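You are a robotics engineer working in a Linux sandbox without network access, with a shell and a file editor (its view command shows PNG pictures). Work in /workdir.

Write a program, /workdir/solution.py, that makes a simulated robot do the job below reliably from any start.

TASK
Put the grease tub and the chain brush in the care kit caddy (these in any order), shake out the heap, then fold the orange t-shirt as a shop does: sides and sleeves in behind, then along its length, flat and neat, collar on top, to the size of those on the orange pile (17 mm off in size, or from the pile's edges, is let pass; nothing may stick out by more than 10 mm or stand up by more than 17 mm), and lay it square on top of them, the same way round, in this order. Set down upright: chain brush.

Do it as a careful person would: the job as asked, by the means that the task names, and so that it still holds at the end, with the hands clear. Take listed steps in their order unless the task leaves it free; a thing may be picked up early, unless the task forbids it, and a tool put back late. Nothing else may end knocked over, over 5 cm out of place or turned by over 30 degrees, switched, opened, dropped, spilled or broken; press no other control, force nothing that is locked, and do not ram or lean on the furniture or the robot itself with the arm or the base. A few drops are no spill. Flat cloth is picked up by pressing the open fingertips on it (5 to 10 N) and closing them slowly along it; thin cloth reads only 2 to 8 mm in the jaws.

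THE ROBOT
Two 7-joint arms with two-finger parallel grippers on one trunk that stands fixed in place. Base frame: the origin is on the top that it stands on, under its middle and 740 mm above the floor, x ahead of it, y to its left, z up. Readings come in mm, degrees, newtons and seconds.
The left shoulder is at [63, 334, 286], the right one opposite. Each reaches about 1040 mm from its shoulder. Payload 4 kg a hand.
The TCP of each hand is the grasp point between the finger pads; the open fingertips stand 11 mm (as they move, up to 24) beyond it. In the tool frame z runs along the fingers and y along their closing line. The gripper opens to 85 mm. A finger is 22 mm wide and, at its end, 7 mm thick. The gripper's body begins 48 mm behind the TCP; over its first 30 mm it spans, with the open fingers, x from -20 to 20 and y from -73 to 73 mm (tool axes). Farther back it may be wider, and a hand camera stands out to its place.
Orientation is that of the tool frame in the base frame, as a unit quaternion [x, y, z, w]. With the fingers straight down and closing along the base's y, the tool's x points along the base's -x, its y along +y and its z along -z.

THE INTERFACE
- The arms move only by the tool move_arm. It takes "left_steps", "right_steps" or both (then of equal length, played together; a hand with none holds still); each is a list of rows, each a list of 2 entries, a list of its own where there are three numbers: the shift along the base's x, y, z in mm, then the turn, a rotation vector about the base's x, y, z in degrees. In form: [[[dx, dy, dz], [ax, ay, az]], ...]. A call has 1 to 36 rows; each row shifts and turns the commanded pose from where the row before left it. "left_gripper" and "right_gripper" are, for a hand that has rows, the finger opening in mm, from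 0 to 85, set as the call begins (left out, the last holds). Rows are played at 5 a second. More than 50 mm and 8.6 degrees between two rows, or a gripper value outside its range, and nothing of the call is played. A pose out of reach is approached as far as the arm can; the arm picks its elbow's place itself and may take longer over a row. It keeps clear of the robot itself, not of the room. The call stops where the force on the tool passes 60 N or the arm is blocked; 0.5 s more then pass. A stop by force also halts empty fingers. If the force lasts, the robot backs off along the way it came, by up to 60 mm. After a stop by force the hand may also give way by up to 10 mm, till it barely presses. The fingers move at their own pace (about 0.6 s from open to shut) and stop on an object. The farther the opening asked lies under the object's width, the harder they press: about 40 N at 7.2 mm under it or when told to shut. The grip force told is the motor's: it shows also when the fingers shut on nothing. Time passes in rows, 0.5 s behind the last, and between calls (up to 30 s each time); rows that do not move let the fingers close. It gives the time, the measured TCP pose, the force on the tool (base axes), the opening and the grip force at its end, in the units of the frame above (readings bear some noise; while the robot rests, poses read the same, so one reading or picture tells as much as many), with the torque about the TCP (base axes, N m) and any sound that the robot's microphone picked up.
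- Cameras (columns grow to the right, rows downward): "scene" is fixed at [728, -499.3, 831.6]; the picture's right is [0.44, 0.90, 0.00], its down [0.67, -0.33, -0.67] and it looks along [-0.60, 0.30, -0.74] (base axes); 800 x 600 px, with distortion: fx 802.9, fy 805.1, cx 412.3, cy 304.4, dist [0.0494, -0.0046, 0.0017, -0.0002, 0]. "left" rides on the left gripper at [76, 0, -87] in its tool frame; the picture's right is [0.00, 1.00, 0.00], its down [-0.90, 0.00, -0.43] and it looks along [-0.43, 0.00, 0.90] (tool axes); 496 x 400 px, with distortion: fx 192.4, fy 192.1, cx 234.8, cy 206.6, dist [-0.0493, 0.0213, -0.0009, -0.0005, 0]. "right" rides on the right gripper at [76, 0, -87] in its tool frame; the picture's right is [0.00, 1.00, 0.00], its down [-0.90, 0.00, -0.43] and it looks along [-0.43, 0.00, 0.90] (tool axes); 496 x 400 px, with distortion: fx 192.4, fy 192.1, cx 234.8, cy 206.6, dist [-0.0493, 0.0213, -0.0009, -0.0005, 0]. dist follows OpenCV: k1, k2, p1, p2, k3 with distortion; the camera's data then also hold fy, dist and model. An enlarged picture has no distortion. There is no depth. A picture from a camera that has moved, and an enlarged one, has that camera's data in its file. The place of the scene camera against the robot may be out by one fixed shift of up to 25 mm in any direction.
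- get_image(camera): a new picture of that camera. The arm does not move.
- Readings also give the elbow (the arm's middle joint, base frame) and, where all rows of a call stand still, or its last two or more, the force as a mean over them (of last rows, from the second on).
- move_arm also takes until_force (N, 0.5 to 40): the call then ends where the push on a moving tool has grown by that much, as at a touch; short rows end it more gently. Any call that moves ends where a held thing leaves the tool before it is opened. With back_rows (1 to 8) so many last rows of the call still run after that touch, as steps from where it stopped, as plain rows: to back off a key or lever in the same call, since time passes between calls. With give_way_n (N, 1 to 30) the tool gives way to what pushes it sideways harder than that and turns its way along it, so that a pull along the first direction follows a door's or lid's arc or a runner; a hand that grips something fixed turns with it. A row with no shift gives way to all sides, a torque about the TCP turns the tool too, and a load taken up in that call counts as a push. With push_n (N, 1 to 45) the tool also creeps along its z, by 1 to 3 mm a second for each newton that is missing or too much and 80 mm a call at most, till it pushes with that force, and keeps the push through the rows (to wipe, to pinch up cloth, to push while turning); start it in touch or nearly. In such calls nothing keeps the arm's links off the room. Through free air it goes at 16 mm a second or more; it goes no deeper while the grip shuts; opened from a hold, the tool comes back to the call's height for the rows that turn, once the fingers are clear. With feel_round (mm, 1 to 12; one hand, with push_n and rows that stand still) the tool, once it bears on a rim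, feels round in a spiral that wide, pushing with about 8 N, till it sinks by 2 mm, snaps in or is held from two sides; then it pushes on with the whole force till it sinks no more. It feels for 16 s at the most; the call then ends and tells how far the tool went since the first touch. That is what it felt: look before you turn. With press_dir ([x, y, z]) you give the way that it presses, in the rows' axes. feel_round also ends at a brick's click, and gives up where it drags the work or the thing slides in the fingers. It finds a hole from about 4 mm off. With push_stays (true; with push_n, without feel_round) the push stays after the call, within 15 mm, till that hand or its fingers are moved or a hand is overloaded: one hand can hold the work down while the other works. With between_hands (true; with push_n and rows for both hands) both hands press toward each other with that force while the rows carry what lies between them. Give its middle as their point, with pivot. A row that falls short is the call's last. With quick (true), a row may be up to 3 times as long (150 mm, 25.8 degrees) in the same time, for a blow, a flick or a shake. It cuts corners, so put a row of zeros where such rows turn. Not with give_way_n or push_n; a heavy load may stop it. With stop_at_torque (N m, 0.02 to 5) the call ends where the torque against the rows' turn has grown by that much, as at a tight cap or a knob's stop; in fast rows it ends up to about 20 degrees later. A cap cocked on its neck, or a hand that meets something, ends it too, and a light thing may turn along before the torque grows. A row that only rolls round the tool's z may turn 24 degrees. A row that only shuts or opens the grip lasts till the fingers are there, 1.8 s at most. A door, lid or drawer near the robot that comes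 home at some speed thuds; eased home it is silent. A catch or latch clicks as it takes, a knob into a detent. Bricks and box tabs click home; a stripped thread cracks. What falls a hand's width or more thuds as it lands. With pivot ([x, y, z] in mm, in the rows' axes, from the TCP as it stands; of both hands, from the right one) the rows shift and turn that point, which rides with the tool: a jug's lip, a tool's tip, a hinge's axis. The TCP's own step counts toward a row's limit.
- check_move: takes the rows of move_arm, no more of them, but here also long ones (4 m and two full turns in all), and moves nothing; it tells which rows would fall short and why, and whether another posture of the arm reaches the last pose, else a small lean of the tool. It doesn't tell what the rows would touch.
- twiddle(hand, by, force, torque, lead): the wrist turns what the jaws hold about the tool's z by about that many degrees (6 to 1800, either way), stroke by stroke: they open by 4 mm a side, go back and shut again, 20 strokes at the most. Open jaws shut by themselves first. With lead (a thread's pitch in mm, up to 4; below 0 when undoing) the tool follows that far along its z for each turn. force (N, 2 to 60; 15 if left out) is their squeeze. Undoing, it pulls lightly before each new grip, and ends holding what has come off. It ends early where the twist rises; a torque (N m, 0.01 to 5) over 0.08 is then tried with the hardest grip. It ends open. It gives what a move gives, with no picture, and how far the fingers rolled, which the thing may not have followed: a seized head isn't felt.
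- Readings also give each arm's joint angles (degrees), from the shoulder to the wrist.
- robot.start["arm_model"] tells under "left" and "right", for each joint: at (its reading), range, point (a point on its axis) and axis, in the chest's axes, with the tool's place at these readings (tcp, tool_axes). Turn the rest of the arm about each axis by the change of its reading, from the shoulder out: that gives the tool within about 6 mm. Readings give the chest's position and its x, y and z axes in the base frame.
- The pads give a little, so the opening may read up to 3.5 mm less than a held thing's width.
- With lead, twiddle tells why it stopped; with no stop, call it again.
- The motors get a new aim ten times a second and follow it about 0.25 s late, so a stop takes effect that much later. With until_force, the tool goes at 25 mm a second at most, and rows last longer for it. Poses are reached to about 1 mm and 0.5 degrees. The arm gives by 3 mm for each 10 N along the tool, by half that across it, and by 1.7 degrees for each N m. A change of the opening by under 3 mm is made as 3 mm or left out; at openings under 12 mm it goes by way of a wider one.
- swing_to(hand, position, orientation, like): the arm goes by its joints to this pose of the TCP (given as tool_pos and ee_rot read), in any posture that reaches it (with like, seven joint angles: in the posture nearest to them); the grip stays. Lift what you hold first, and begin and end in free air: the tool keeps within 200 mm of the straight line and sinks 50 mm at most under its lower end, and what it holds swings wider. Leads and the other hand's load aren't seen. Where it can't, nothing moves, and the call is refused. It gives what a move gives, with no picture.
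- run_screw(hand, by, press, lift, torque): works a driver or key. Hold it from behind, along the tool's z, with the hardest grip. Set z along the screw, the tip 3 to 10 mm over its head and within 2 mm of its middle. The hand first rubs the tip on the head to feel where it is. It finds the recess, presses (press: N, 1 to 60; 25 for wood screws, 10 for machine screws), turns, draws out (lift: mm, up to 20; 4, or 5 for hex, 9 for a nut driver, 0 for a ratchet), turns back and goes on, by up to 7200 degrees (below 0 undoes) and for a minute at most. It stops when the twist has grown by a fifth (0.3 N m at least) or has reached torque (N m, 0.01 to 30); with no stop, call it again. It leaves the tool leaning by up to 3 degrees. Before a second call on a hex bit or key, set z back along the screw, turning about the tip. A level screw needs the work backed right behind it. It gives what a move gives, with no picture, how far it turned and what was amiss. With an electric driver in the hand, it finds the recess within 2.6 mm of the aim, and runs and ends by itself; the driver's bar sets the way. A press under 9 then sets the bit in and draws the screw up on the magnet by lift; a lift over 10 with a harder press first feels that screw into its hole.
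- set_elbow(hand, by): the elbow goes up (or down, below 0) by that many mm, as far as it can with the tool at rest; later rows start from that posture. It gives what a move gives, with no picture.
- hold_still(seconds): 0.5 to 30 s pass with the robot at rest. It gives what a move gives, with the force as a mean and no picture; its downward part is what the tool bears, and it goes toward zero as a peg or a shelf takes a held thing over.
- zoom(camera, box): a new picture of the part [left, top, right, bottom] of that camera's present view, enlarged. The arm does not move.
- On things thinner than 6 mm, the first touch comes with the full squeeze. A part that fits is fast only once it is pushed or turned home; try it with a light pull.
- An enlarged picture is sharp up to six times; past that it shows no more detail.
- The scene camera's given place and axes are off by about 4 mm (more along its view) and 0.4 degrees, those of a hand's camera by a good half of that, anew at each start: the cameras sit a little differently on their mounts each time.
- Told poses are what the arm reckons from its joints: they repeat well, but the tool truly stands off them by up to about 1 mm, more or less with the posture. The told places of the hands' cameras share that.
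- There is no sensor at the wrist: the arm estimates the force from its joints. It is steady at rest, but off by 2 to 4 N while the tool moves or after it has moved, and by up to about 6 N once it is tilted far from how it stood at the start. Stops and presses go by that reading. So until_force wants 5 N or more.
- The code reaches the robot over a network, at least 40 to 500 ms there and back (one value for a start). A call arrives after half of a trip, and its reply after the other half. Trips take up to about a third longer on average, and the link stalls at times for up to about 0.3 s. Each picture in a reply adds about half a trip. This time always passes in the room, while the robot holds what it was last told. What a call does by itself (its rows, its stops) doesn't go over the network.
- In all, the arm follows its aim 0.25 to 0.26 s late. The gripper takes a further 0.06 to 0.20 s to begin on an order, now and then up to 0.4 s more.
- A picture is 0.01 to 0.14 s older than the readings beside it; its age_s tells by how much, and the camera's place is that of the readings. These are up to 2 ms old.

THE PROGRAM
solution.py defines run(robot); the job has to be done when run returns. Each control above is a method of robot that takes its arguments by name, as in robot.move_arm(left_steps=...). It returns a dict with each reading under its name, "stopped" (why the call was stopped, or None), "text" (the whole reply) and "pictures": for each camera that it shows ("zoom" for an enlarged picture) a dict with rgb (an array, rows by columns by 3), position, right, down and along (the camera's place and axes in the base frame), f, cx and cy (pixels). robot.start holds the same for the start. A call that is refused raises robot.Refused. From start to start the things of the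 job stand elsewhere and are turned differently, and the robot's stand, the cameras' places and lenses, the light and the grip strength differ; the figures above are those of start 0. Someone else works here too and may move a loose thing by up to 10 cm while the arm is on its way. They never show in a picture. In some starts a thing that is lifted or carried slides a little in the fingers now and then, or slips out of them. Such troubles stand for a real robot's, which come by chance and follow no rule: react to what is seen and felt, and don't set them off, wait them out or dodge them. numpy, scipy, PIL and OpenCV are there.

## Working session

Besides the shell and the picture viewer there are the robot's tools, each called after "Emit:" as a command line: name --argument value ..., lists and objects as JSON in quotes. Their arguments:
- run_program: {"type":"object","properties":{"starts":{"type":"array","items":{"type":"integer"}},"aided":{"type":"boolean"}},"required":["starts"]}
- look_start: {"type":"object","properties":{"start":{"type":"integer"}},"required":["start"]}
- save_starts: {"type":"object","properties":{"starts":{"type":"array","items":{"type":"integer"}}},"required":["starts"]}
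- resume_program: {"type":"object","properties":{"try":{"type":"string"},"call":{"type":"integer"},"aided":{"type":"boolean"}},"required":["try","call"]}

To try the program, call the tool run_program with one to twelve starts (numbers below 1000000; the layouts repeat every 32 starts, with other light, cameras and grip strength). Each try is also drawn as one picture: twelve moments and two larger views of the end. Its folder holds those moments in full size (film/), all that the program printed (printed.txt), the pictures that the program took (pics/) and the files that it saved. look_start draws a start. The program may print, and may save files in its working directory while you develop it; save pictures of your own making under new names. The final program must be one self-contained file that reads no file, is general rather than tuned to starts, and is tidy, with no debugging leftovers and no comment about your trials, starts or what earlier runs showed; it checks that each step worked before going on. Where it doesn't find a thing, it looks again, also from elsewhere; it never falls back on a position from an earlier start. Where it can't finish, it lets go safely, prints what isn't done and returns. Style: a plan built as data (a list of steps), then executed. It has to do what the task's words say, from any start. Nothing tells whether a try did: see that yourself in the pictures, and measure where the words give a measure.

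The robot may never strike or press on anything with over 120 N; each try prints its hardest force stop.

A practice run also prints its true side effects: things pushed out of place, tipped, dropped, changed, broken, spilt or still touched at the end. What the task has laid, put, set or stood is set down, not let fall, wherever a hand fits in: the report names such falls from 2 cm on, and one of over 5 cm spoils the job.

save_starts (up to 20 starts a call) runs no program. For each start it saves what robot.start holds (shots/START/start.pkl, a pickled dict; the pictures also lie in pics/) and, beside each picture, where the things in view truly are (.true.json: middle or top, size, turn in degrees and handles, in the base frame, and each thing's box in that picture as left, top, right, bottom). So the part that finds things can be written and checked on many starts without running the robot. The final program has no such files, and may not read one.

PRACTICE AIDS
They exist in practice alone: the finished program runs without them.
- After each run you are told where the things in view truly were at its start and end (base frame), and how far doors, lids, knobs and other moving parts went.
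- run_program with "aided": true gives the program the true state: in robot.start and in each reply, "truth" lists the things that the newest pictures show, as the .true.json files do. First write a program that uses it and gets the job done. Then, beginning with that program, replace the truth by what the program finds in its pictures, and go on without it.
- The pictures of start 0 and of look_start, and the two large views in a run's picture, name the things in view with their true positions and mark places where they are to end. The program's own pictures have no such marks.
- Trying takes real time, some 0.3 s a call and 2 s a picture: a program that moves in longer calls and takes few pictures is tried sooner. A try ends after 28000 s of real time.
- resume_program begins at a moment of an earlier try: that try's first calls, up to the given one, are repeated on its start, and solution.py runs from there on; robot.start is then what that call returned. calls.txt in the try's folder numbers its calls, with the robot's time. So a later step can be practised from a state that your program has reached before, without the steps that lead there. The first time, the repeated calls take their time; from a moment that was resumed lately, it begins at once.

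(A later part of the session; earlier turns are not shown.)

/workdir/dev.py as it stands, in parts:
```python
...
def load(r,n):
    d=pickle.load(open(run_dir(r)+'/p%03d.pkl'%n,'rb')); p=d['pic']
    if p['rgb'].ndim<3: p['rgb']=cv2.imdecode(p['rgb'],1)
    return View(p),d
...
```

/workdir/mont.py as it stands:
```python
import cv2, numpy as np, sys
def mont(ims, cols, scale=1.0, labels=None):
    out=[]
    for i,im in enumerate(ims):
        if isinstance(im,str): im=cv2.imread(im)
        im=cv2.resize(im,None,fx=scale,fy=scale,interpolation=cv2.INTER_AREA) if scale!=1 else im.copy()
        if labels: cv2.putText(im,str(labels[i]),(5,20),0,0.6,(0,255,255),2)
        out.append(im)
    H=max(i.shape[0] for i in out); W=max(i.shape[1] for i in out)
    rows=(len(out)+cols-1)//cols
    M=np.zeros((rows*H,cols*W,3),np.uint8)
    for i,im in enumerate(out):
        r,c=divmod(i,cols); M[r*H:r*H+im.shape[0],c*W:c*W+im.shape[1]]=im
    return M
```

```bash
cd /workdir && ls && wc -l src/* && cat build.sh && cat src/a_geometry.py
```

```text
build.sh
col.py
dev.py
ex.py
ex_unfold.py
exlib.py
fake.py
geo.py
ik.py
lib.py
lib0.py
mont.py
pics
post.py
runs
shots
show.py
solution.py
src
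start0
v
  189 src/a_geometry.py
  148 src/b_arms.py
  135 src/c_vision.py
   62 src/z_dev.py
  534 total
#!/bin/bash
cd /workdir; cat src/[a-y]_*.py src/z_dev.py "$@" > solution.py; python3 -c "import ast;ast.parse(open('solution.py').read())"; date
import cv2
import numpy as np
from scipy import ndimage
from scipy.optimize import least_squares
from scipy.spatial.transform import Rotation

# ---------------------------------------------------------------------------------------------
# Geometry. Work is done in the bench frame: u along the wall, v toward the wall, z up (mm).
# A hand's pose is [u, v, z, yaw, lean u, lean v]: the place of its shut fingertips, the direction
# of its camera's side, and the tilt (degrees) toward which its fingers point.
# ---------------------------------------------------------------------------------------------
BENCH = Rotation.from_euler("z", -45, degrees=True).as_matrix()
WALL = 450.0
HANDS = ("left", "right")
FOOT = {"left": (BENCH.T @ [60, 330, 0])[:2], "right": (BENCH.T @ [60, -330, 0])[:2]}
SHOULDER_Z, UPPER_ARM, FOREARM, WRIST_TO_TIP, TCP_TO_TIP = 286.0, 421.0, 314.0, 334.0, 24.0
POST = np.array([[0, 0, 0, 0, 0, 35, 48], [-78, -78, 118, 44, 44, 102, 30], [-6, -6, 120, -150, -150, 940, 20]], float)


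class Trouble(Exception):
    """A step did not go as planned."""


def other(hand):
    return "right" if hand == "left" else "left"


def norm(a):
    return np.linalg.norm(a, axis=-1)


def unit(a):
    a = np.asarray(a, float)
    return a / np.maximum(norm(a), 1e-9)[..., None]


def heading(d):
    return np.degrees(np.arctan2(d[1], d[0]))


def toward(angle):
    return np.array([np.cos(np.radians(angle)), np.sin(np.radians(angle))])


def left_of(d):
    return np.array([-d[1], d[0]])


def wrap(angle):
    return (angle + 180) % 360 - 180


def moved(q, by=(0, 0), up=0.0):
    shifted = np.array(q, float)
    shifted[:3] += [by[0], by[1], up]
    return shifted


def tool_axes(q):
    """The tool's axes (as columns) in the bench frame, for one pose or many."""
    q = np.asarray(q, float)
    zero = np.zeros_like(q[..., 0])
    tilt = Rotation.from_rotvec(np.stack([q[..., 5], -q[..., 4], zero], -1), degrees=True)
    turn = Rotation.from_rotvec(np.stack([zero, zero, q[..., 3]], -1), degrees=True)
    return (tilt * turn).as_matrix() * [1, -1, -1]


def pose_from_reading(position, quaternion):
    axes = BENCH.T @ Rotation.from_quat(quaternion).as_matrix()
    lean = unit(axes[:2, 2]) * np.degrees(np.arccos(np.clip(-axes[2, 2], -1, 1)))
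    upright = Rotation.from_rotvec([-lean[1], lean[0], 0], degrees=True).as_matrix() @ axes
    return np.array([*(BENCH.T @ position + TCP_TO_TIP * axes[:, 2]), heading(upright[:, 0]), *lean])


def in_range(hand, xy, yaw):
    """The same direction, counted so that the wrist's end stop is not crossed."""
    outward = heading(np.asarray(xy[:2]) - FOOT[hand])
    return outward + wrap(yaw - outward)


def upright_rod(xy, height, radius):
    """An obstacle, given like all others by two ends and a radius."""
    return [xy[0], xy[1], 0, xy[0], xy[1], max(height - 0.6 * radius, 1), radius]


class Chain:
    """An arm's joints: tells how the elbow will swing while the tool follows a path."""

    def __init__(self, model):
        chest = np.array([0, 0, SHOULDER_Z])
        self.zero = np.array(model["at"])
        self.points = (np.array(model["point"]) + chest) @ BENCH
        self.axes = unit(model["axis"]) @ BENCH
        self.tool = BENCH.T @ np.array(model["tool_axes"]).T
        self.tip = (np.array(model["tcp"]) + chest) @ BENCH + TCP_TO_TIP * self.tool[:, 2]

    def place(self, joints):
        turns = Rotation.from_rotvec(self.axes * (joints - self.zero)[:, None], degrees=True).as_matrix()
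        turned, shift, points, axes = np.eye(3), np.zeros(3), [], []
        for point, axis, turn in zip(self.points, self.axes, turns):
            points.append(turned @ point + shift)
            axes.append(turned @ axis)
            shift = shift + turned @ (point - turn @ point)
            turned = turned @ turn
        return turned @ self.tip + shift, turned @ self.tool, np.array(points), np.array(axes)

    def swivel(self, joints):
        """The elbow's angle from upright, about the line from the shoulder to the wrist."""
        points = self.place(joints)[2]
        line, elbow = unit(points[5] - points[1]), points[3] - points[1]
        upward = unit([0, 0, 1] - line * line[2])
        return np.arctan2(elbow @ np.cross(upward, line), elbow @ upward)

    def follow(self, joints, start, poses):
        """The joint angles at each pose, where the joints move as little as they can."""
        result = []
        for before, after in zip([start, *poses], poses):
            for q in np.linspace(before, after, 4)[1:]:
                tip, tool, points, axes = self.place(joints)
                jacobian = np.vstack([np.cross(axes, tip - points).T / 1000, axes.T])
                error = [*(q[:3] - tip) / 1000, *Rotation.from_matrix(tool_axes(q) @ tool.T).as_rotvec()]
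                change = jacobian.T @ np.linalg.solve(jacobian @ jacobian.T + 1e-5 * np.eye(6), error)
                joints = joints + np.degrees(change)
            result.append(joints)
        return np.array(result)


def hand_balls(opening):
    """Balls [x, y, z, radius] that cover a hand, in tool axes from its fingertips."""
    half = opening / 2
    balls = [[0, side * y, z, radius] for y, z, radius in
             ((half + 3, -12, 12), (half + 10, -46, 17), (0.3 * half + 40, -86, 21)) for side in (1, -1)]
    balls += [[0, 0, -99, 40], [0, 0, -144, 45], [0, 0, -199, 45], [0, 0, -264, 45], [0, 0, -334, 58],
              [76, 0, -121, 20], [65, 28, -194, 24], [65, -28, -194, 24], [-52, 0, -134, 24]]
    return np.array(balls, float)


def arm_balls(hand, q, opening, swivel):
    """Balls [poses, balls, 4] that cover hand and arm, and the room that the joints have left."""
    q = np.atleast_2d(q)
    axes, own = tool_axes(q), hand_balls(opening)
    centres = q[:, None, :3] + np.einsum("nij,bj->nbi", axes, own[:, :3])
    shoulder = np.array([*FOOT[hand], SHOULDER_Z])
    wrist = q[:, :3] - WRIST_TO_TIP * axes[:, :, 2]
    span, line = norm(wrist - shoulder), unit(wrist - shoulder)
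    along = np.clip((UPPER_ARM ** 2 - FOREARM ** 2 + span ** 2) / (2 * span), 0, UPPER_ARM)
    upward = unit([0, 0, 1] - line * line[:, 2:])
    swivel = np.reshape(swivel, (-1, 1))
    outward = np.cos(swivel) * upward + np.sin(swivel) * np.cross(upward, line)
    elbow = shoulder + line * along[:, None] + outward * np.sqrt(UPPER_ARM ** 2 - along ** 2)[:, None]
    share = np.array([0.25, 0.5, 0.75, 1.0])[None, :, None]
    forearm = wrist[:, None] + share * (elbow - wrist)[:, None]
    upper = shoulder + (share - 0.25) * (elbow - shoulder)[:, None]
    centres = np.concatenate([centres, forearm, upper], 1)
    radii = np.broadcast_to(np.concatenate([own[:, 3], [45, 45, 48, 64, 66, 50, 50, 52]])[:, None], (*centres.shape[:2], 1))
    bend = np.degrees(np.arccos(np.clip(np.sum(unit(wrist - elbow) * axes[:, :, 2], 1), -1, 1)))
    offset = wrist[:, :2] - FOOT[hand]
    twist = np.abs(q[:, 3] - heading(offset.T))
    slack = np.min([span - 238, 732 - span, norm(offset) - 130, 3 * (117 - bend), 3 * (175 - twist)], 0)
    return np.concatenate([centres, radii], 2), slack


def gap_to_rods(balls, rods):
    gap = np.full(len(balls), np.inf)
    for rod in rods:
        offset, along = balls[..., :3] - rod[:3], rod[3:6] - rod[:3]
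        nearest = np.clip(offset @ along / (along @ along), 0, 1)[..., None] * along
        gap = np.minimum(gap, (norm(offset - nearest) - balls[..., 3]).min(1) - rod[6])
    return gap


def gap_between(balls, others):
    a, b = balls[..., :3], others[..., :3]
    squares = np.sum(a * a, -1)[..., None] + np.sum(b * b, -1)[..., None, :] - 2 * a @ np.swapaxes(b, -1, -2)
    return (np.sqrt(np.maximum(squares, 0)) - balls[..., 3:] - others[..., None, :, 3]).min((-1, -2))


def clearances(hand, q, opening, swivel, things, other_arm):
    """How far each pose keeps the arm from its limits and from all that it could touch."""
    balls, slack = arm_balls(hand, q, opening, swivel)
    gripper = balls[:, :len(hand_balls(opening))]
    column = np.array([upright_rod(FOOT[hand], 290, 50)])
    return {"joints": slack,
            "wall": (WALL - balls[..., 1] - balls[..., 3]).min(1),
            "bench": (gripper[:, 4:, 2] - gripper[:, 4:, 3]).min(1),
            "post": gap_to_rods(balls, POST),
            "itself": np.minimum(gap_to_rods(gripper, column), gap_between(gripper, balls[:, -4:])),
            "things": gap_to_rods(gripper, things),
            "other arm": gap_between(balls, other_arm)}
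```

```bash
cd /workdir && cat src/b_arms.py src/c_vision.py src/z_dev.py
```

```text
# ---------------------------------------------------------------------------------------------
# Motion. A stop is [u, v, z, yaw]; the lean that keeps the arm clear is worked out here.
# ---------------------------------------------------------------------------------------------
LEANS = np.array([[0.0, 0.0]] + [tilt * toward(a) for tilt in (4, 8, 13, 18, 24, 30, 37, 45, 54)
                                 for a in np.arange(0, 360, 15 if tilt > 10 else 30)])
LEAN_CHANGE = norm(LEANS[:, None] - LEANS)
MARGIN = 24.0
STEP, TURN = 46.0, 8.4


class Arms:
    """Moves both hands and keeps the newest readings."""

    def __init__(self, robot):
        self.robot = robot
        self.reading = dict(robot.start)
        self.chain = {hand: Chain(robot.start["arm_model"][hand]) for hand in HANDS}
        self.things = np.zeros((0, 7))
        self.aim = {}
        for hand in HANDS:
            q = self.measured(hand)
            expected = heading(q[:2] - FOOT[hand]) + self.joints(hand)[6] * (-1 if hand == "left" else 1)
            q[3] = expected + wrap(q[3] - expected)
            self.aim[hand] = q

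    def measured(self, hand):
        q = pose_from_reading(self.reading[hand + "_tool_pos"], self.reading[hand + "_ee_rot"])
        if hand in self.aim:
            q[3] = self.aim[hand][3] + wrap(q[3] - self.aim[hand][3])
        return q

    def joints(self, hand):
        return np.array(self.reading[hand + "_joint angles"], float)

    def gap(self, hand):
        return self.reading[hand + "_finger_gap"]

    def force(self, hand):
        return BENCH.T @ self.reading[hand + "_force"]

    def plan(self, stops, opening=None, level=False, spacing=2 * STEP):
        """Poses through the stops, with the least lean that keeps both arms clear.
        With level, the last pose has both fingertips at one height."""
        count = max(len(places) for places in stops.values())
        paths = {hand: [self.aim[hand][:4]] for hand in HANDS}
        for i in range(count):
            goals = {hand: stops[hand][min(i, len(stops[hand]) - 1)] if hand in stops else paths[hand][0] for hand in HANDS}
            moves = [np.array(goals[hand], float) - paths[hand][-1] for hand in HANDS]
            parts = int(np.ceil(max(max(norm(d[:3]) / spacing, abs(d[3]) / (3.8 * TURN), 1) for d in moves)))
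            for hand in HANDS:
                paths[hand] += list(np.linspace(paths[hand][-1], goals[hand], parts + 1)[1:])
        count = len(paths["left"]) - 1
        poses = {hand: np.column_stack([paths[hand][1:], np.tile(self.aim[hand][4:] * (hand not in stops), (count, 1))])
                 for hand in HANDS}
        swivel = {hand: np.full(count, self.chain[hand].swivel(self.joints(hand))) for hand in HANDS}
        width = {hand: max(self.gap(hand), (opening or 0) * (hand in stops)) for hand in HANDS}
        for _ in range(2):
            for hand in stops:
                neighbour = arm_balls(other(hand), poses[other(hand)], width[other(hand)], swivel[other(hand)])[0]
                poses[hand] = self.lean_along(hand, poses[hand], width[hand], swivel[hand], neighbour, level)
                joints = self.chain[hand].follow(self.joints(hand), self.aim[hand], poses[hand])
                swivel[hand] = np.array([self.chain[hand].swivel(angles) for angles in joints])
        return {hand: poses[hand] for hand in stops}

    def lean_along(self, hand, poses, opening, swivel, neighbour, level):
        """The cheapest sequence of leans along a path."""
        change = 0.4 * LEAN_CHANGE + 0.02 * LEAN_CHANGE ** 2
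        first = norm(LEANS - self.aim[hand][4:])
        total, choices = 0.4 * first + 0.02 * first ** 2, []
        for i, q in enumerate(poses):
            options = np.column_stack([np.tile(q[:4], (len(LEANS), 1)), LEANS])
            room = np.array(list(clearances(hand, options, opening, swivel[i], self.things, neighbour[i]).values()))
            lack = np.maximum(MARGIN - room, 0)
            cost = 0.5 * norm(LEANS) + np.sum(0.6 * lack + 0.12 * lack ** 2, 0)
            if level and i == len(poses) - 1:
                cost += 2.5 * np.abs(LEANS @ left_of(toward(q[3]))) + 0.5 * norm(LEANS)
            if i:
                choices.append(np.argmin(total + change, 1))
                total = np.min(total + change, 1)
            total = total + cost
        picked = [np.argmin(total)]
        for choice in reversed(choices):
            picked.append(choice[picked[-1]])
        return np.column_stack([poses[:, :4], LEANS[picked[::-1]]])

    def travel(self, stops, step=STEP, grip=None):
        """Takes one hand or both through their stops."""
        stops = {hand: np.atleast_2d(np.array(places, float)) for hand, places in stops.items()}
        self.go(self.plan(stops, grip, spacing=2 * step), step=step, grip=grip)

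    def cut(self, paths, step):
        """Cuts the hands' paths into poses that lie one row apart."""
        poses = {hand: [self.aim[hand].copy()] for hand in paths}
        for hand in paths:
            if self.aim[hand][2] > 30 and not 0.5 < self.gap(hand) < 15:
                poses[hand][0][:3] += np.clip(self.measured(hand)[:3] - self.aim[hand][:3], -1.5, 1.5)
        for i in range(max(len(path) for path in paths.values())):
            goals = {hand: path[min(i, len(path) - 1)] for hand, path in paths.items()}
            length = step[i] if np.ndim(step) else step
            moves = [goals[hand] - poses[hand][-1] for hand in paths]
            count = max(max(norm(d[:3]) / length, 1.02 * norm(d[3:]) / TURN, 1) for d in moves)
            for hand in paths:
                poses[hand] += list(np.linspace(poses[hand][-1], goals[hand], int(np.ceil(count - 0.01)) + 1)[1:])
        return {hand: np.array(chain) for hand, chain in poses.items()}

    def go(self, paths, step=STEP, grip=None, **options):
        """Takes the hands through their poses together. Tells whether a touch ended the move."""
        chains = self.cut({hand: np.atleast_2d(path) for hand, path in paths.items()}, step)
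        count = len(next(iter(chains.values()))) - 1
        for first in range(0, count, 36):
            call = dict(options)
            for hand, chain in chains.items():
                part = chain[first:first + 37]
                axes = tool_axes(part)
                shifts = np.diff(part[:, :3] - TCP_TO_TIP * axes[:, :, 2], axis=0) @ BENCH.T
                turns = Rotation.from_matrix(BENCH @ axes[1:] @ np.swapaxes(BENCH @ axes[:-1], 1, 2))
                call[hand + "_steps"] = np.stack([shifts, turns.as_rotvec(degrees=True)], 1).tolist()
                if grip is not None:
                    call[hand + "_gripper"] = float(grip)
                self.aim[hand] = part[-1].copy()
            before = {h: self.joints(h) for h in HANDS} #DEV
            reply = self.robot.move_arm(**call)
            self.reading.update(reply)
            trace_move(self, chains, first, reply, before, options) #DEV
            short = "out of reach" in reply["text"] and any(
                norm(self.measured(hand)[:3] - self.aim[hand][:3]) > 8 for hand in chains)
            if reply["stopped"] or short or "push_n" in options:
                for hand in chains:
                    self.aim[hand] = self.measured(hand)
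                    self.aim[hand][2] -= 0.3 * max(self.force(hand)[2], 0)
            if reply["stopped"] and "as much as was asked" in reply["stopped"]:
                return True
            if reply["stopped"] or short:
                raise Trouble(reply["stopped"] or "a pose was out of reach")
        return False

    def grip(self, hands, opening, rows=2, **options):
        self.go({hand: [self.aim[hand]] * rows for hand in hands}, grip=opening, **options)

    def look(self, camera, box=None):
        if box is None:
            reply = self.robot.get_image(camera=camera)
        else:
            reply = self.robot.zoom(camera=camera, box=[int(round(side)) for side in box])
        trace_picture(self, camera, box, reply) #DEV
        return View(reply["pictures"][camera if box is None else "zoom"])


# ---------------------------------------------------------------------------------------------
# Pictures
# ---------------------------------------------------------------------------------------------
class View:
    """A picture with its camera, in the bench frame."""

    def __init__(self, picture):
        self.rgb = np.ascontiguousarray(picture["rgb"])
        self.eye = BENCH.T @ picture["position"]
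        self.axes = np.array([picture["right"], picture["down"], picture["along"]]) @ BENCH
        self.matrix = np.array([[picture["f"], 0, picture["cx"]],
                                [0, picture.get("fy", picture["f"]), picture["cy"]], [0, 0, 1.0]])
        self.dist = np.zeros(5) if picture.get("dist") is None else np.array(picture["dist"], float)

    def project(self, points):
        local = (np.asarray(points, float) - self.eye) @ self.axes.T
        depth = np.maximum(local[..., 2], 1e-3)
        x, y = np.clip(local[..., 0] / depth, -3, 3), np.clip(local[..., 1] / depth, -3, 3)
        k1, k2, p1, p2, k3 = self.dist
        r2 = x * x + y * y
        gain = 1 + np.minimum(r2, 3) * (k1 + np.minimum(r2, 3) * (k2 + np.minimum(r2, 3) * k3))
        x, y = (x * gain + 2 * p1 * x * y + p2 * (r2 + 2 * x * x),
                y * gain + p1 * (r2 + 2 * y * y) + 2 * p2 * x * y)
        return np.stack([x, y], -1) * np.diag(self.matrix)[:2] + self.matrix[:2, 2]

    def rays(self, pixels):
        flat = cv2.undistortPoints(np.asarray(pixels, float).reshape(-1, 1, 2), self.matrix, self.dist)[:, 0]
        return np.column_stack([flat, np.ones(len(flat))]) @ self.axes

    def on_level(self, pixels, z):
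        rays = self.rays(pixels)
        return (self.eye + rays * ((z - self.eye[2]) / np.minimum(rays[:, 2:], -1e-3)))[:, :2]

    def box_round(self, points, border=6):
        pixels = self.project(points)
        size = self.rgb.shape[1::-1]
        return [*np.clip(pixels.min(0) - border, 0, size), *np.clip(pixels.max(0) + border, 0, size)]

    def plan(self, low, high, z, scale=1.0):
        return Plan(self, low, high, z, scale)


class Plan:
    """A picture laid onto the level z, seen from above: columns along u, rows along v."""

    def __init__(self, view, low, high, z, scale):
        self.low, self.scale, self.eye, self.z = np.array(low, float), scale, view.eye, z
        u, v = np.meshgrid(np.arange(low[0], high[0], scale), np.arange(low[1], high[1], scale))
        pixels = view.project(np.stack([u, v, np.full_like(u, z)], -1)).astype(np.float32)
        self.grid = np.stack([u, v], -1)
        self.rgb = cv2.remap(view.rgb, pixels[..., 0], pixels[..., 1], cv2.INTER_LINEAR)
        self.seen = np.all((pixels > 1) & (pixels < np.array(view.rgb.shape[1::-1]) - 2), -1)

    def place(self, pixels):
        return self.low + np.asarray(pixels, float) * self.scale

    def sample(self, image, points, order=1):
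        index = (np.asarray(points) - self.low) / self.scale
        return ndimage.map_coordinates(image, [index[..., 1], index[..., 0]], order=order, mode="nearest")


def disc(radius):
    size = 2 * int(round(radius)) + 1
    return cv2.getStructuringElement(cv2.MORPH_ELLIPSE, (size, size))


def opened(mask, radius):
    return cv2.morphologyEx(mask.astype(np.uint8), cv2.MORPH_OPEN, disc(radius)) > 0


def closed(mask, radius):
    return cv2.morphologyEx(mask.astype(np.uint8), cv2.MORPH_CLOSE, disc(radius)) > 0


def grown(mask, radius):
    return cv2.dilate(mask.astype(np.uint8), disc(radius)) > 0


def blobs(mask, least):
    """The connected parts of a mask with at least so many pixels, the largest first."""
    count, labels, stats, _ = cv2.connectedComponentsWithStats(mask.astype(np.uint8))
    order = 1 + np.argsort(-stats[1:, cv2.CC_STAT_AREA])
    return [labels == k for k in order if stats[k, cv2.CC_STAT_AREA] >= least]


def warm_hue(rgb):
    """Hue from red (0) to yellow (1), saturation and redness of each pixel."""
    r, g, b = cv2.split(cv2.GaussianBlur(rgb, (0, 0), 0.8).astype(np.float32))
    return (g - b) / np.maximum(r - b, 1), (r - b) / np.maximum(r, 1), r


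def orange(rgb):
    hue, saturation, red = warm_hue(rgb)
    return (hue < 0.46) & (hue > 0.05) & (saturation > 0.5) & (red > 38)


def cloth_mask(plan):
    """The largest orange patch of a plan, its print included."""
    parts = blobs(opened(orange(plan.rgb) & plan.seen, 1), 400 / plan.scale ** 2)
    if not parts:
        raise Trouble("the shirt is not in view")
    return ndimage.binary_fill_holes(closed(parts[0], 3 / plan.scale))


def cloth_tip(plan, mask, direction, sharp=0.0):
    """The corner that reaches farthest in a direction, and the way it points.
    sharp favours pointed corners over round folds."""
    mask = opened(mask, 1.5 / plan.scale)
    points = plan.grid[mask]
    score = points @ unit(direction)
    if sharp:
        score += sharp * plan.scale * ndimage.distance_transform_edt(~opened(mask, 22 / plan.scale))[mask]
    tip = points[score > score.max() - 2].mean(0)
    for _ in range(2):
        near = points[norm(points - tip) < 28]
        outward = unit(tip - near.mean(0))
        reach = near @ outward
        tip = near[reach > reach.max() - 1].mean(0)
    return tip, outward


def lowest_hanging(view, xy, top):
    """The height of the lower end of the cloth that hangs from the place xy."""
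    rows, columns = np.nonzero(opened(orange(view.rgb), 1))
    if len(rows) < 50:
        raise Trouble("no shirt hangs from the hand")
    rays = view.rays(np.column_stack([columns, rows]))
    reach = (rays[:, :2] @ (xy - view.eye[:2])) / np.sum(rays[:, :2] ** 2, 1)
    points = view.eye + rays * reach[:, None]
    near = (reach > 0) & (norm(points[:, :2] - xy) < 110) & (points[:, 2] < top)
    if near.sum() < 50:
        raise Trouble("no shirt hangs from the hand")
    return np.sort(points[near, 2])[5]


import pickle, time, builtins
def log(*a):
    with open("log.txt", "a") as f: builtins.print(*a, file=f)
DEV = {"n": 0, "t": time.time(), "truth": None}
def dev_shirt(reply):
    for t in reply.get("truth") or []:
        if t["name"] == "orange t-shirt":
            DEV["truth"] = t
            return t
def dev_corners():
    t = DEV["truth"]
    return np.array([BENCH.T @ c for c in t["own_corners"] + [t["neck"]]])
def trace_move(arms, chains, first, reply, before, options):
    for line in reply["text"].split("\n"):
        if not line.startswith(("left_", "right_", "time_s", "chest", "left joints", "right joints", "stopped in row 1 (", "stops so")):
            log("   >", line[:200])
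    n = len(next(iter(chains.values()))[first:first + 37])
    full = {h: chains[h][first:first + 37] if h in chains else np.tile(arms.aim[h], (n, 1)) for h in HANDS}
    sw = {h: np.linspace(arms.chain[h].swivel(before[h]), arms.chain[h].swivel(arms.joints(h)), n) for h in HANDS}
    DEV["calls"] = DEV.get("calls", 0) + 1
    for h in chains:
        c = full[h]
        cl = clearances(h, c, arms.gap(h), sw[h], arms.things, arm_balls(other(h), full[other(h)], arms.gap(other(h)), sw[other(h)])[0])
        tight = {k: (int(v.min()), int(v.argmin())) for k, v in cl.items() if v.min() < 10}
        q = arms.measured(h)
        log("#%d %s %2d r%3.0f t%.1f" % (DEV["calls"], h[0], len(c) - 1, time.time() - DEV["t"], reply["time_s"]), np.round(q).astype(int).tolist(),
              "e%.1f" % norm(q[:3] - arms.aim[h][:3]), "F", np.round(arms.force(h)).astype(int).tolist(), "gap", arms.gap(h),
              options or "", "sw%d q7 %d" % (np.degrees(sw[h][-1]), arms.joints(h)[6]), ("TIGHT %s" % tight) if tight else "")
    DEV["t"] = time.time()
def trace_picture(arms, camera, box, reply):
    DEV["n"] += 1
    DEV["calls"] = DEV.get("calls", 0) + 1
    t = dev_shirt(reply)
    log("#%d pic" % DEV["calls"], DEV["n"], camera, "zoom" if box is not None else "", *([np.round(dev_corners()).astype(int).tolist(), "open", t["lies_open"], "top", t["top_z"]] if t else []))
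    p = dict(reply["pictures"][camera if box is None else "zoom"])
    p["rgb"] = cv2.imencode(".png", p["rgb"])[1]
    pickle.dump({"pic": p, "truth": reply.get("truth"), "aim": arms.aim, "camera": camera}, open("p%03d.pkl" % DEV["n"], "wb"))
    DEV["t"] = time.time()
def dev_draw(name, plan, mask=None, points=(), lines=()):
    im = np.ascontiguousarray(plan.rgb[:, :, ::-1])
    if mask is not None:
        cv2.drawContours(im, cv2.findContours(mask.astype(np.uint8), cv2.RETR_LIST, cv2.CHAIN_APPROX_NONE)[0], -1, (255, 255, 0), 1)
    px = lambda p: np.round((np.asarray(p)[..., :2] - plan.low) / plan.scale).astype(np.int32)
    for l in lines:
        cv2.polylines(im, [px(l)], True, (255, 0, 0), 1)
    for p in points:
        cv2.circle(im, tuple(px(p).tolist()), 4, (0, 255, 0), -1)
    cv2.imwrite("d%03d_%s.jpg" % (DEV["n"], name), im[::-1])

def dev_thing(robot, name, key="centre"):
    for t in robot.start.get("truth") or []:
        if t["name"] == name and key in t:
            return BENCH.T @ t[key]
def dev_variant(robot, n):
    return int(abs(robot.start["pictures"]["left"]["f"]) * 10) % n

def dev_resume(robot, arms=None):
    if "arm_model" not in robot.start:
        robot.start["arm_model"] = DEV_MODEL
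DEV_MODEL = {'left': {'at': [46.39, 37.13, 1.99, 43.58, -1.21, 99.3, 134.96], 'range': [[-175.0, 175.0], [-126.0, 126.0], [-175.0, 175.0], [2.0, 145.0], [-175.0, 175.0], [-117.0, 117.0], [-175.0, 175.0]], 'point': [[60.0, 330.0, -128.3], [63.9, 333.7, 0.0], [156.1, 246.2, 167.8], [239.2, 149.7, 335.4], [380.1, -0.3, 369.0], [453.9, -74.3, 386.1], [453.8, -74.5, 218.6]], 'axis': [[0.0, 0.0, -1.0], [0.7241, 0.6897, 0.0], [0.4163, -0.4371, 0.7973], [0.7046, 0.7093, 0.0209], [0.6977, -0.6978, 0.1618], [0.7071, 0.7071, 0.0001], [0.0001, 0.0, -1.0]], 'slides': [False, False, False, False, False, False, False], 'tcp': [453.8, -74.5, 76.6], 'tool_axes': [[-1.0, -0.0006, -0.0001], [-0.0006, 1.0, 0.0], [0.0001, 0.0, -1.0]]}, 'right': {'at': [-13.77, 17.53, 31.51, 77.56, -9.08, 87.4, -135.48], 'range': [[-175.0, 175.0], [-126.0, 126.0], [-175.0, 175.0], [2.0, 145.0], [-175.0, 175.0], [-117.0, 117.0], [-175.0, 175.0]], 'point': [[60.0, -330.0, -128.3], [58.7, -335.2, 0.0], [118.7, -356.5, 200.6], [184.7, -367.0, 400.3], [337.6, -508.4, 389.8], [413.2, -582.5, 385.0], [413.3, -582.3, 217.6]], 'axis': [[0.0, 0.0, 1.0], [0.238, 0.9713, 0.0], [-0.2925, 0.0717, -0.9536], [0.6869, 0.7095, -0.1574], [-0.7126, 0.7001, 0.0453], [0.7008, 0.7134, 0.0003], [-0.0002, -0.0002, 1.0]], 'slides': [False, False, False, False, False, False, False], 'tcp': [413.4, -582.3, 75.5], 'tool_axes': [[-1.0, -0.0005, -0.0002], [-0.0005, 1.0, 0.0002], [0.0002, 0.0002, -1.0]]}}
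```

```bash
cd /workdir && cat exlib.py ex_unfold.py dev.py fake.py
```

```text
def best_yaw(arms, hand, xy, direction, near=None, turns=(0, 180)):
    near = arms.aim[hand][3] if near is None else near
    options = [in_range(hand, xy, direction + k) for k in turns]
    out = heading(xy - FOOT[hand])
    return min(options, key=lambda y: abs(y - near) + 1000 * (abs(y - out) > 155))


def look_down(arms, hand, centre, height, yaw, low=None, high=None, z=2, grip=None, **limits):
    centre = np.asarray(centre, float)
    xy = centre + (0.08 * height - 76) * toward(yaw)
    arms.travel({hand: [*xy, height - 87, yaw]}, grip=grip, **limits)
    return plan_of(arms, hand, low, high, z)


def plan_of(arms, hand, low, high, z=2):
    view = arms.look(hand)
    corners = [[u, v, z] for u in (low[0], high[0]) for v in (low[1], high[1])]
    view = arms.look(hand, view.box_round(corners))
    return view.plan(low, high, z)


def body(arms, hand):
    return as_balls(hand, arms.aim[hand], arms.gap(hand))[0]


def pinch(arms, spots, opening=40, z=23.5):
    paths = {}
    for hand, (xy, yaw) in spots.items():
        avoid = body(arms, other(hand)) if len(spots) == 1 else None
        paths[hand] = arms.stance(hand, xy, z, yaw, opening, margin=12, level=3, avoid=avoid)
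    arms.go({h: [moved(q, up=50), moved(q, up=12), q] for h, q in paths.items()}, grip=opening, step=[49, 49, 7])
    arms.grip(list(spots), 0)


def shake(arms, times=2):
    offsets = [((0, 0), 0)] + [((0, -55), 30), ((0, 55), -30)] * times + [((0, 0), 0), ((0, 0), 0)]
    arms.go({h: [moved(arms.aim[h], by, up) for by, up in offsets[1:]] for h in HANDS}, step=149, quick=True)


def run(robot):
    arms = Arms(robot)
    bottle = dev_thing(robot, "care kit caddy")
    bottle = 403 if bottle is None else bottle[0] - 145
    variant = dev_variant(robot, 3)
    log("bottle", bottle, "variant", variant)
    arms.things = np.array([[bottle, 113, z, 22] for z in (20, 50, 80)] + [[bottle, 50, z, 20] for z in (20, 50, 75)])
    arms.travel({"left": [[200, 300, 380, -90], [-50, 180, 330, -60]], "right": [[520, 20, 380, 0], [330, 100, 400, 90]]}, grip=40)
    plan = arms.look("right").plan((-100, 0), (600, 450), 20, 2)
    centre = plan.grid[cloth_mask(plan)].mean(0)
    top = look_down(arms, "right", centre + [-20, 30], 360, 100, centre - 180, centre + 180)
    mask = cloth_mask(top)
    tip, tip_out = cloth_tip(top, mask, toward(113), 3)
    fold, fold_out = cloth_tip(top, mask, toward(heading(tip - top.grid[mask].mean(0)) + 80))
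    dev_draw("heap", top, mask, [tip, fold])
    tip, fold = tip - 11 * tip_out, fold - 15 * fold_out
    left_yaw = best_yaw(arms, "left", fold, heading(fold_out), 0)
    right_yaw = best_yaw(arms, "right", tip, heading(tip_out), 90)
    arms.travel({"right": [centre[0] + 110, 250, 273, 100]})
    arms.travel({"left": [*fold, 110, left_yaw]})
    pinch(arms, {"left": (fold, left_yaw)})
    rest = arms.stance("left", fold + 10 * fold_out, 35, left_yaw, avoid=as_balls("right", pose(tip, 24, right_yaw), 40)[0], margin=30)
    arms.go({"left": rest})
    arms.travel({"right": [*tip, 130, right_yaw]}, avoid=body(arms, "left"))
    pinch(arms, {"right": (tip, right_yaw)}, 34)
    c = centre
    arms.travel({"right": [[*(tip + [10, -10]), 110, right_yaw], [c[0] + 110, 290, 260, 45]], "left": [[*fold, 100, left_yaw], [max(c[0] - 150, 20), 250, 260, 0]]})
    arms.travel({"left": [[60, 260, 500, 0], [60, 120, 500, 0]], "right": [[390, 260, 500, 0], [390, 120, 500, 0]]})
    arms.look("scene")
    arms.travel({"left": [[60, 150, 440, 0], [60, 380, 200, 0]], "right": [[390, 150, 440, 0], [390, 380, 200, 0]]}, step=40)
    arms.travel({"left": [70, 385, 45, 0], "right": [380, 380, 140, 0]})
    arms.grip(["left"], 40)
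    arms.travel({"left": [65, 375, 150, 0]})
    plan = look_down(arms, "left", (140, 150), 330, -60, (0, 20), (330, 330))
    mask = cloth_mask(plan)
    tip, out = cloth_tip(plan, mask, (-0.2, -1), 1)
    dev_draw("apex", plan, mask, [tip, tip - 15 * out])
    spot = tip - 14 * out
    yaw = best_yaw(arms, "left", spot, heading(out), 60)
    arms.travel({"left": [*spot, 130, yaw]})
    pinch(arms, {"left": (spot, yaw)})
    arms.travel({"left": [[*spot, 170, yaw], [-20, 280, 430, 0]], "right": [[400, 350, 250, 0], [455, 280, 430, 0]]})
    shake(arms)
    arms.look("scene")
    arms.travel({"left": [[-20, 385, 400, 0], [-20, 370, 340, 0], [-30, 190, 200, 0]], "right": [[455, 385, 400, 0], [455, 370, 340, 0], [445, 190, 200, 0]]}, step=40)
    arms.travel({"left": [-20, 150, 45, 0]})
    arms.grip(["left"], 40)
    arms.travel({"left": [-10, 170, 180, 0]})
    plan = look_down(arms, "left", (230, 300), 400, -90, (-50, 130), (480, 450))
    mask = cloth_mask(plan)
    tip, out = cloth_tip(plan, mask, (0.6, 1), 1)
    dev_draw("hem", plan, mask, [tip, tip - 15 * out])
    arms.look("scene")
import glob
for _f in sorted(glob.glob('/workdir/src/[a-y]_*.py'))+['/workdir/src/z_dev.py']: exec(compile(open(_f).read(),_f,'exec'))
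from mont import mont
def run_dir(r): return sorted(glob.glob('/workdir/runs/'+r+'*'))[0] if '_' not in r else '/workdir/runs/'+r
def load(r,n):
    d=pickle.load(open(run_dir(r)+'/p%03d.pkl'%n,'rb')); p=d['pic']
    if p['rgb'].ndim<3: p['rgb']=cv2.imdecode(p['rgb'],1)
    return View(p),d
def bgr(x): return np.ascontiguousarray(x[:,:,::-1])
def pim(plan): return np.ascontiguousarray(plan.rgb[::-1,:,::-1])
"offline stand-in: plays the moves with the kinematic model and reports clearances"
from dev import *
import time as _t
class Fake(Arms):
    def __init__(s,start=10,bottle=403,quiet=False):
        class R: pass
        r=R(); r.start=pickle.load(open('/workdir/shots/%d/start.pkl'%start,'rb')); Arms.__init__(s,r)
        s.J={h:np.array(r.start[h+'_joint angles']) for h in HANDS}; s.G={h:85 for h in HANDS}; s.quiet=quiet; s.worst={}
        s.things=np.array([upright_rod((bottle,113),98,19),upright_rod((bottle,50),88,16)]); s.rows=0; s.ready=True
    def joints(s,h): return s.J[h] if hasattr(s,'J') else Arms.joints(s,h)
    def gap(s,h): return s.G[h]
    def measured(s,h): return s.aim[h].copy() if hasattr(s,'ready') else Arms.measured(s,h)
    def go(s,paths,step=STEP,grip=None,**o):
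        ch=s.cut({h:np.atleast_2d(p) for h,p in paths.items()},step); n=len(next(iter(ch.values()))); s.rows+=n+3
        full={h:ch.get(h,np.tile(s.aim[h],(n,1))) for h in HANDS}; sw={}; JJ={}
        for h in HANDS:
            if h in ch and grip is not None: s.G[h]=max(grip,3)
            JJ[h]=s.chain[h].follow(s.J[h],full[h][0],full[h]) if h in ch else np.tile(s.J[h],(n,1))
            sw[h]=np.array([s.chain[h].swivel(j) for j in JJ[h]])
        for h in ch:
            cl=clearances(h,full[h],s.G[h],sw[h],s.things,arm_balls(other(h),full[other(h)],s.G[other(h)],sw[other(h)])[0])
            cl['q7']=3*(175-abs(JJ[h][:,6])); cl['q5']=3*(175-abs(JJ[h][:,4]))
            tight={k:(int(v.min()),int(v.argmin())) for k,v in cl.items() if v.min()<14}
            for k,v in cl.items(): s.worst[h[0]+k]=min(s.worst.get(h[0]+k,999),int(v.min()))
            s.aim[h]=full[h][-1].copy(); s.J[h]=JJ[h][-1]
            if not s.quiet: print(h[0],n-1,np.round(s.aim[h]).astype(int).tolist(),'maxlean',int(norm(full[h][:,4:]).max()),'J',np.round(s.J[h]).astype(int).tolist(),tight or '')
        return False
```

View /workdir/start0/pics/000_scene.png

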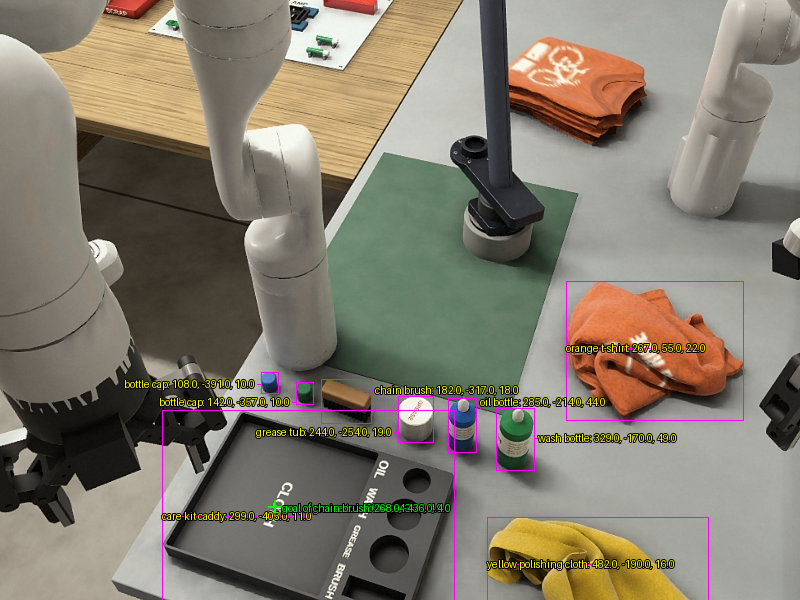

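```bash
cd /workdir && ls runs runs/013_start10 runs/013_start10/* | head -80; cat shots/0/pics/*scene*.true.json | python3 -c "
import sys,json
d=json.load(sys.stdin)
for t in (d if isinstance(d,list) else d.get('things',d)): print(t)
"
```

```text
runs/013_start10/calls.txt
runs/013_start10/d003_heap.jpg
runs/013_start10/d006_apex.jpg
runs/013_start10/d009_hem.jpg
runs/013_start10/film.png
runs/013_start10/log.txt
runs/013_start10/p001.pkl
runs/013_start10/p002.pkl
runs/013_start10/p003.pkl
runs/013_start10/p004.pkl
runs/013_start10/p005.pkl
runs/013_start10/p006.pkl
runs/013_start10/p007.pkl
runs/013_start10/p008.pkl
runs/013_start10/p009.pkl
runs/013_start10/p010.pkl
runs/013_start10/printed.txt
runs/013_start10/solution.py

runs:
002_start1
004_start0
005_start0
005_start30
006_start0
007_start0
008_start0
009_start0
010_start0
011_start0
012_start0
012_start1
012_start10
012_start18
012_start29
012_start7
013_start0
013_start1
013_start10
013_start18
013_start29
013_start7
014_start10

runs/013_start10:
calls.txt
d003_heap.jpg
d006_apex.jpg
d009_hem.jpg
film
film.png
log.txt
p001.pkl
p002.pkl
p003.pkl
p004.pkl
p005.pkl
p006.pkl
p007.pkl
p008.pkl
p009.pkl
p010.pkl
pics
printed.txt
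solution.py

runs/013_start10/film:
00_0s.png
01_7s.png
02_19s.png
03_27s.png
04_30s.png
05_36s.png
06_48s.png
07_56s.png
08_56s.png
09_61s.png
10_69s.png
11_69s.png

{'name': 'grease tub', 'centre': [244.0, -254.0, 19.0], 'size': [40.0, 40.0, 38.0], 'yaw': -53.0, 'tilt': 0, 'foot_top_z': [0.0, 38.0], 'box': [398, 396, 433, 442]}
{'name': 'care kit caddy', 'top': [268.0, -436.0, 4.0], 'size': [170.0, 170.0], 'yaw': -45.0}
{'name': 'chain brush', 'centre': [182.0, -317.0, 18.0], 'size': [20.0, 60.0, 36.0], 'yaw': -50.0, 'tilt': 0, 'foot_top_z': [0.0, 36.0], 'box': [321, 379, 371, 423]}
{'name': 'orange t-shirt', 'centre': [267.0, 55.0, 22.0], 'corners': [[344.0, -26.0, 11.0], [346.0, 157.0, 5.0], [202.0, 145.0, 15.0], [184.0, 8.0, 17.0]], 'top_z': 65.0, 'own_corners': [[224.0, 89.0, 3.0], [274.0, 54.0, 2.0], [227.0, -3.0, 1.0], [350.0, 146.0, 2.0]], 'lies_open': 0.22, 'neck': [320.0, 30.0, 2.0], 'box': [566, 281, 743, 420]}
{'name': 'yellow polishing cloth', 'centre': [482.0, -190.0, 16.0], 'corners': [[582.0, -194.0, 3.0], [574.0, -90.0, 8.0], [419.0, -186.0, 14.0], [440.0, -266.0, 1.0]], 'top_z': 56.0, 'own_corners': [[506.0, -205.0, 1.0], [440.0, -266.0, 1.0], [548.0, -249.0, 48.0], [583.0, -112.0, 1.0]], 'lies_open': 0.27, 'box': [487, 517, 708, 617]}
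{'name': 'care kit caddy', 'centre': [299.0, -405.0, 11.0], 'size': [180.0, 268.0, 22.0], 'yaw': -45.0, 'tilt': 0, 'foot_top_z': [0.0, 22.0], 'box': [162, 410, 454, 617]}
{'name': 'wash bottle', 'centre': [329.0, -170.0, 49.0], 'size': [35.0, 35.0, 98.0], 'yaw': -45.0, 'tilt': 0, 'foot_top_z': [0.0, 98.0], 'box': [496, 408, 534, 470]}
{'name': 'oil bottle', 'centre': [285.0, -214.0, 44.0], 'size': [29.0, 29.0, 88.0], 'yaw': -45.0, 'tilt': 0, 'foot_top_z': [0.0, 88.0], 'box': [448, 398, 476, 452]}
{'name': 'bottle cap', 'centre': [142.0, -357.0, 10.0], 'size': [19.0, 19.0, 20.0], 'yaw': -45.0, 'tilt': 0, 'foot_top_z': [0.0, 20.0], 'box': [296, 382, 313, 404]}
{'name': 'bottle cap', 'centre': [108.0, -391.0, 10.0], 'size': [19.0, 19.0, 20.0], 'yaw': -45.0, 'tilt': 0, 'foot_top_z': [0.0, 20.0], 'box': [261, 372, 278, 393]}
```

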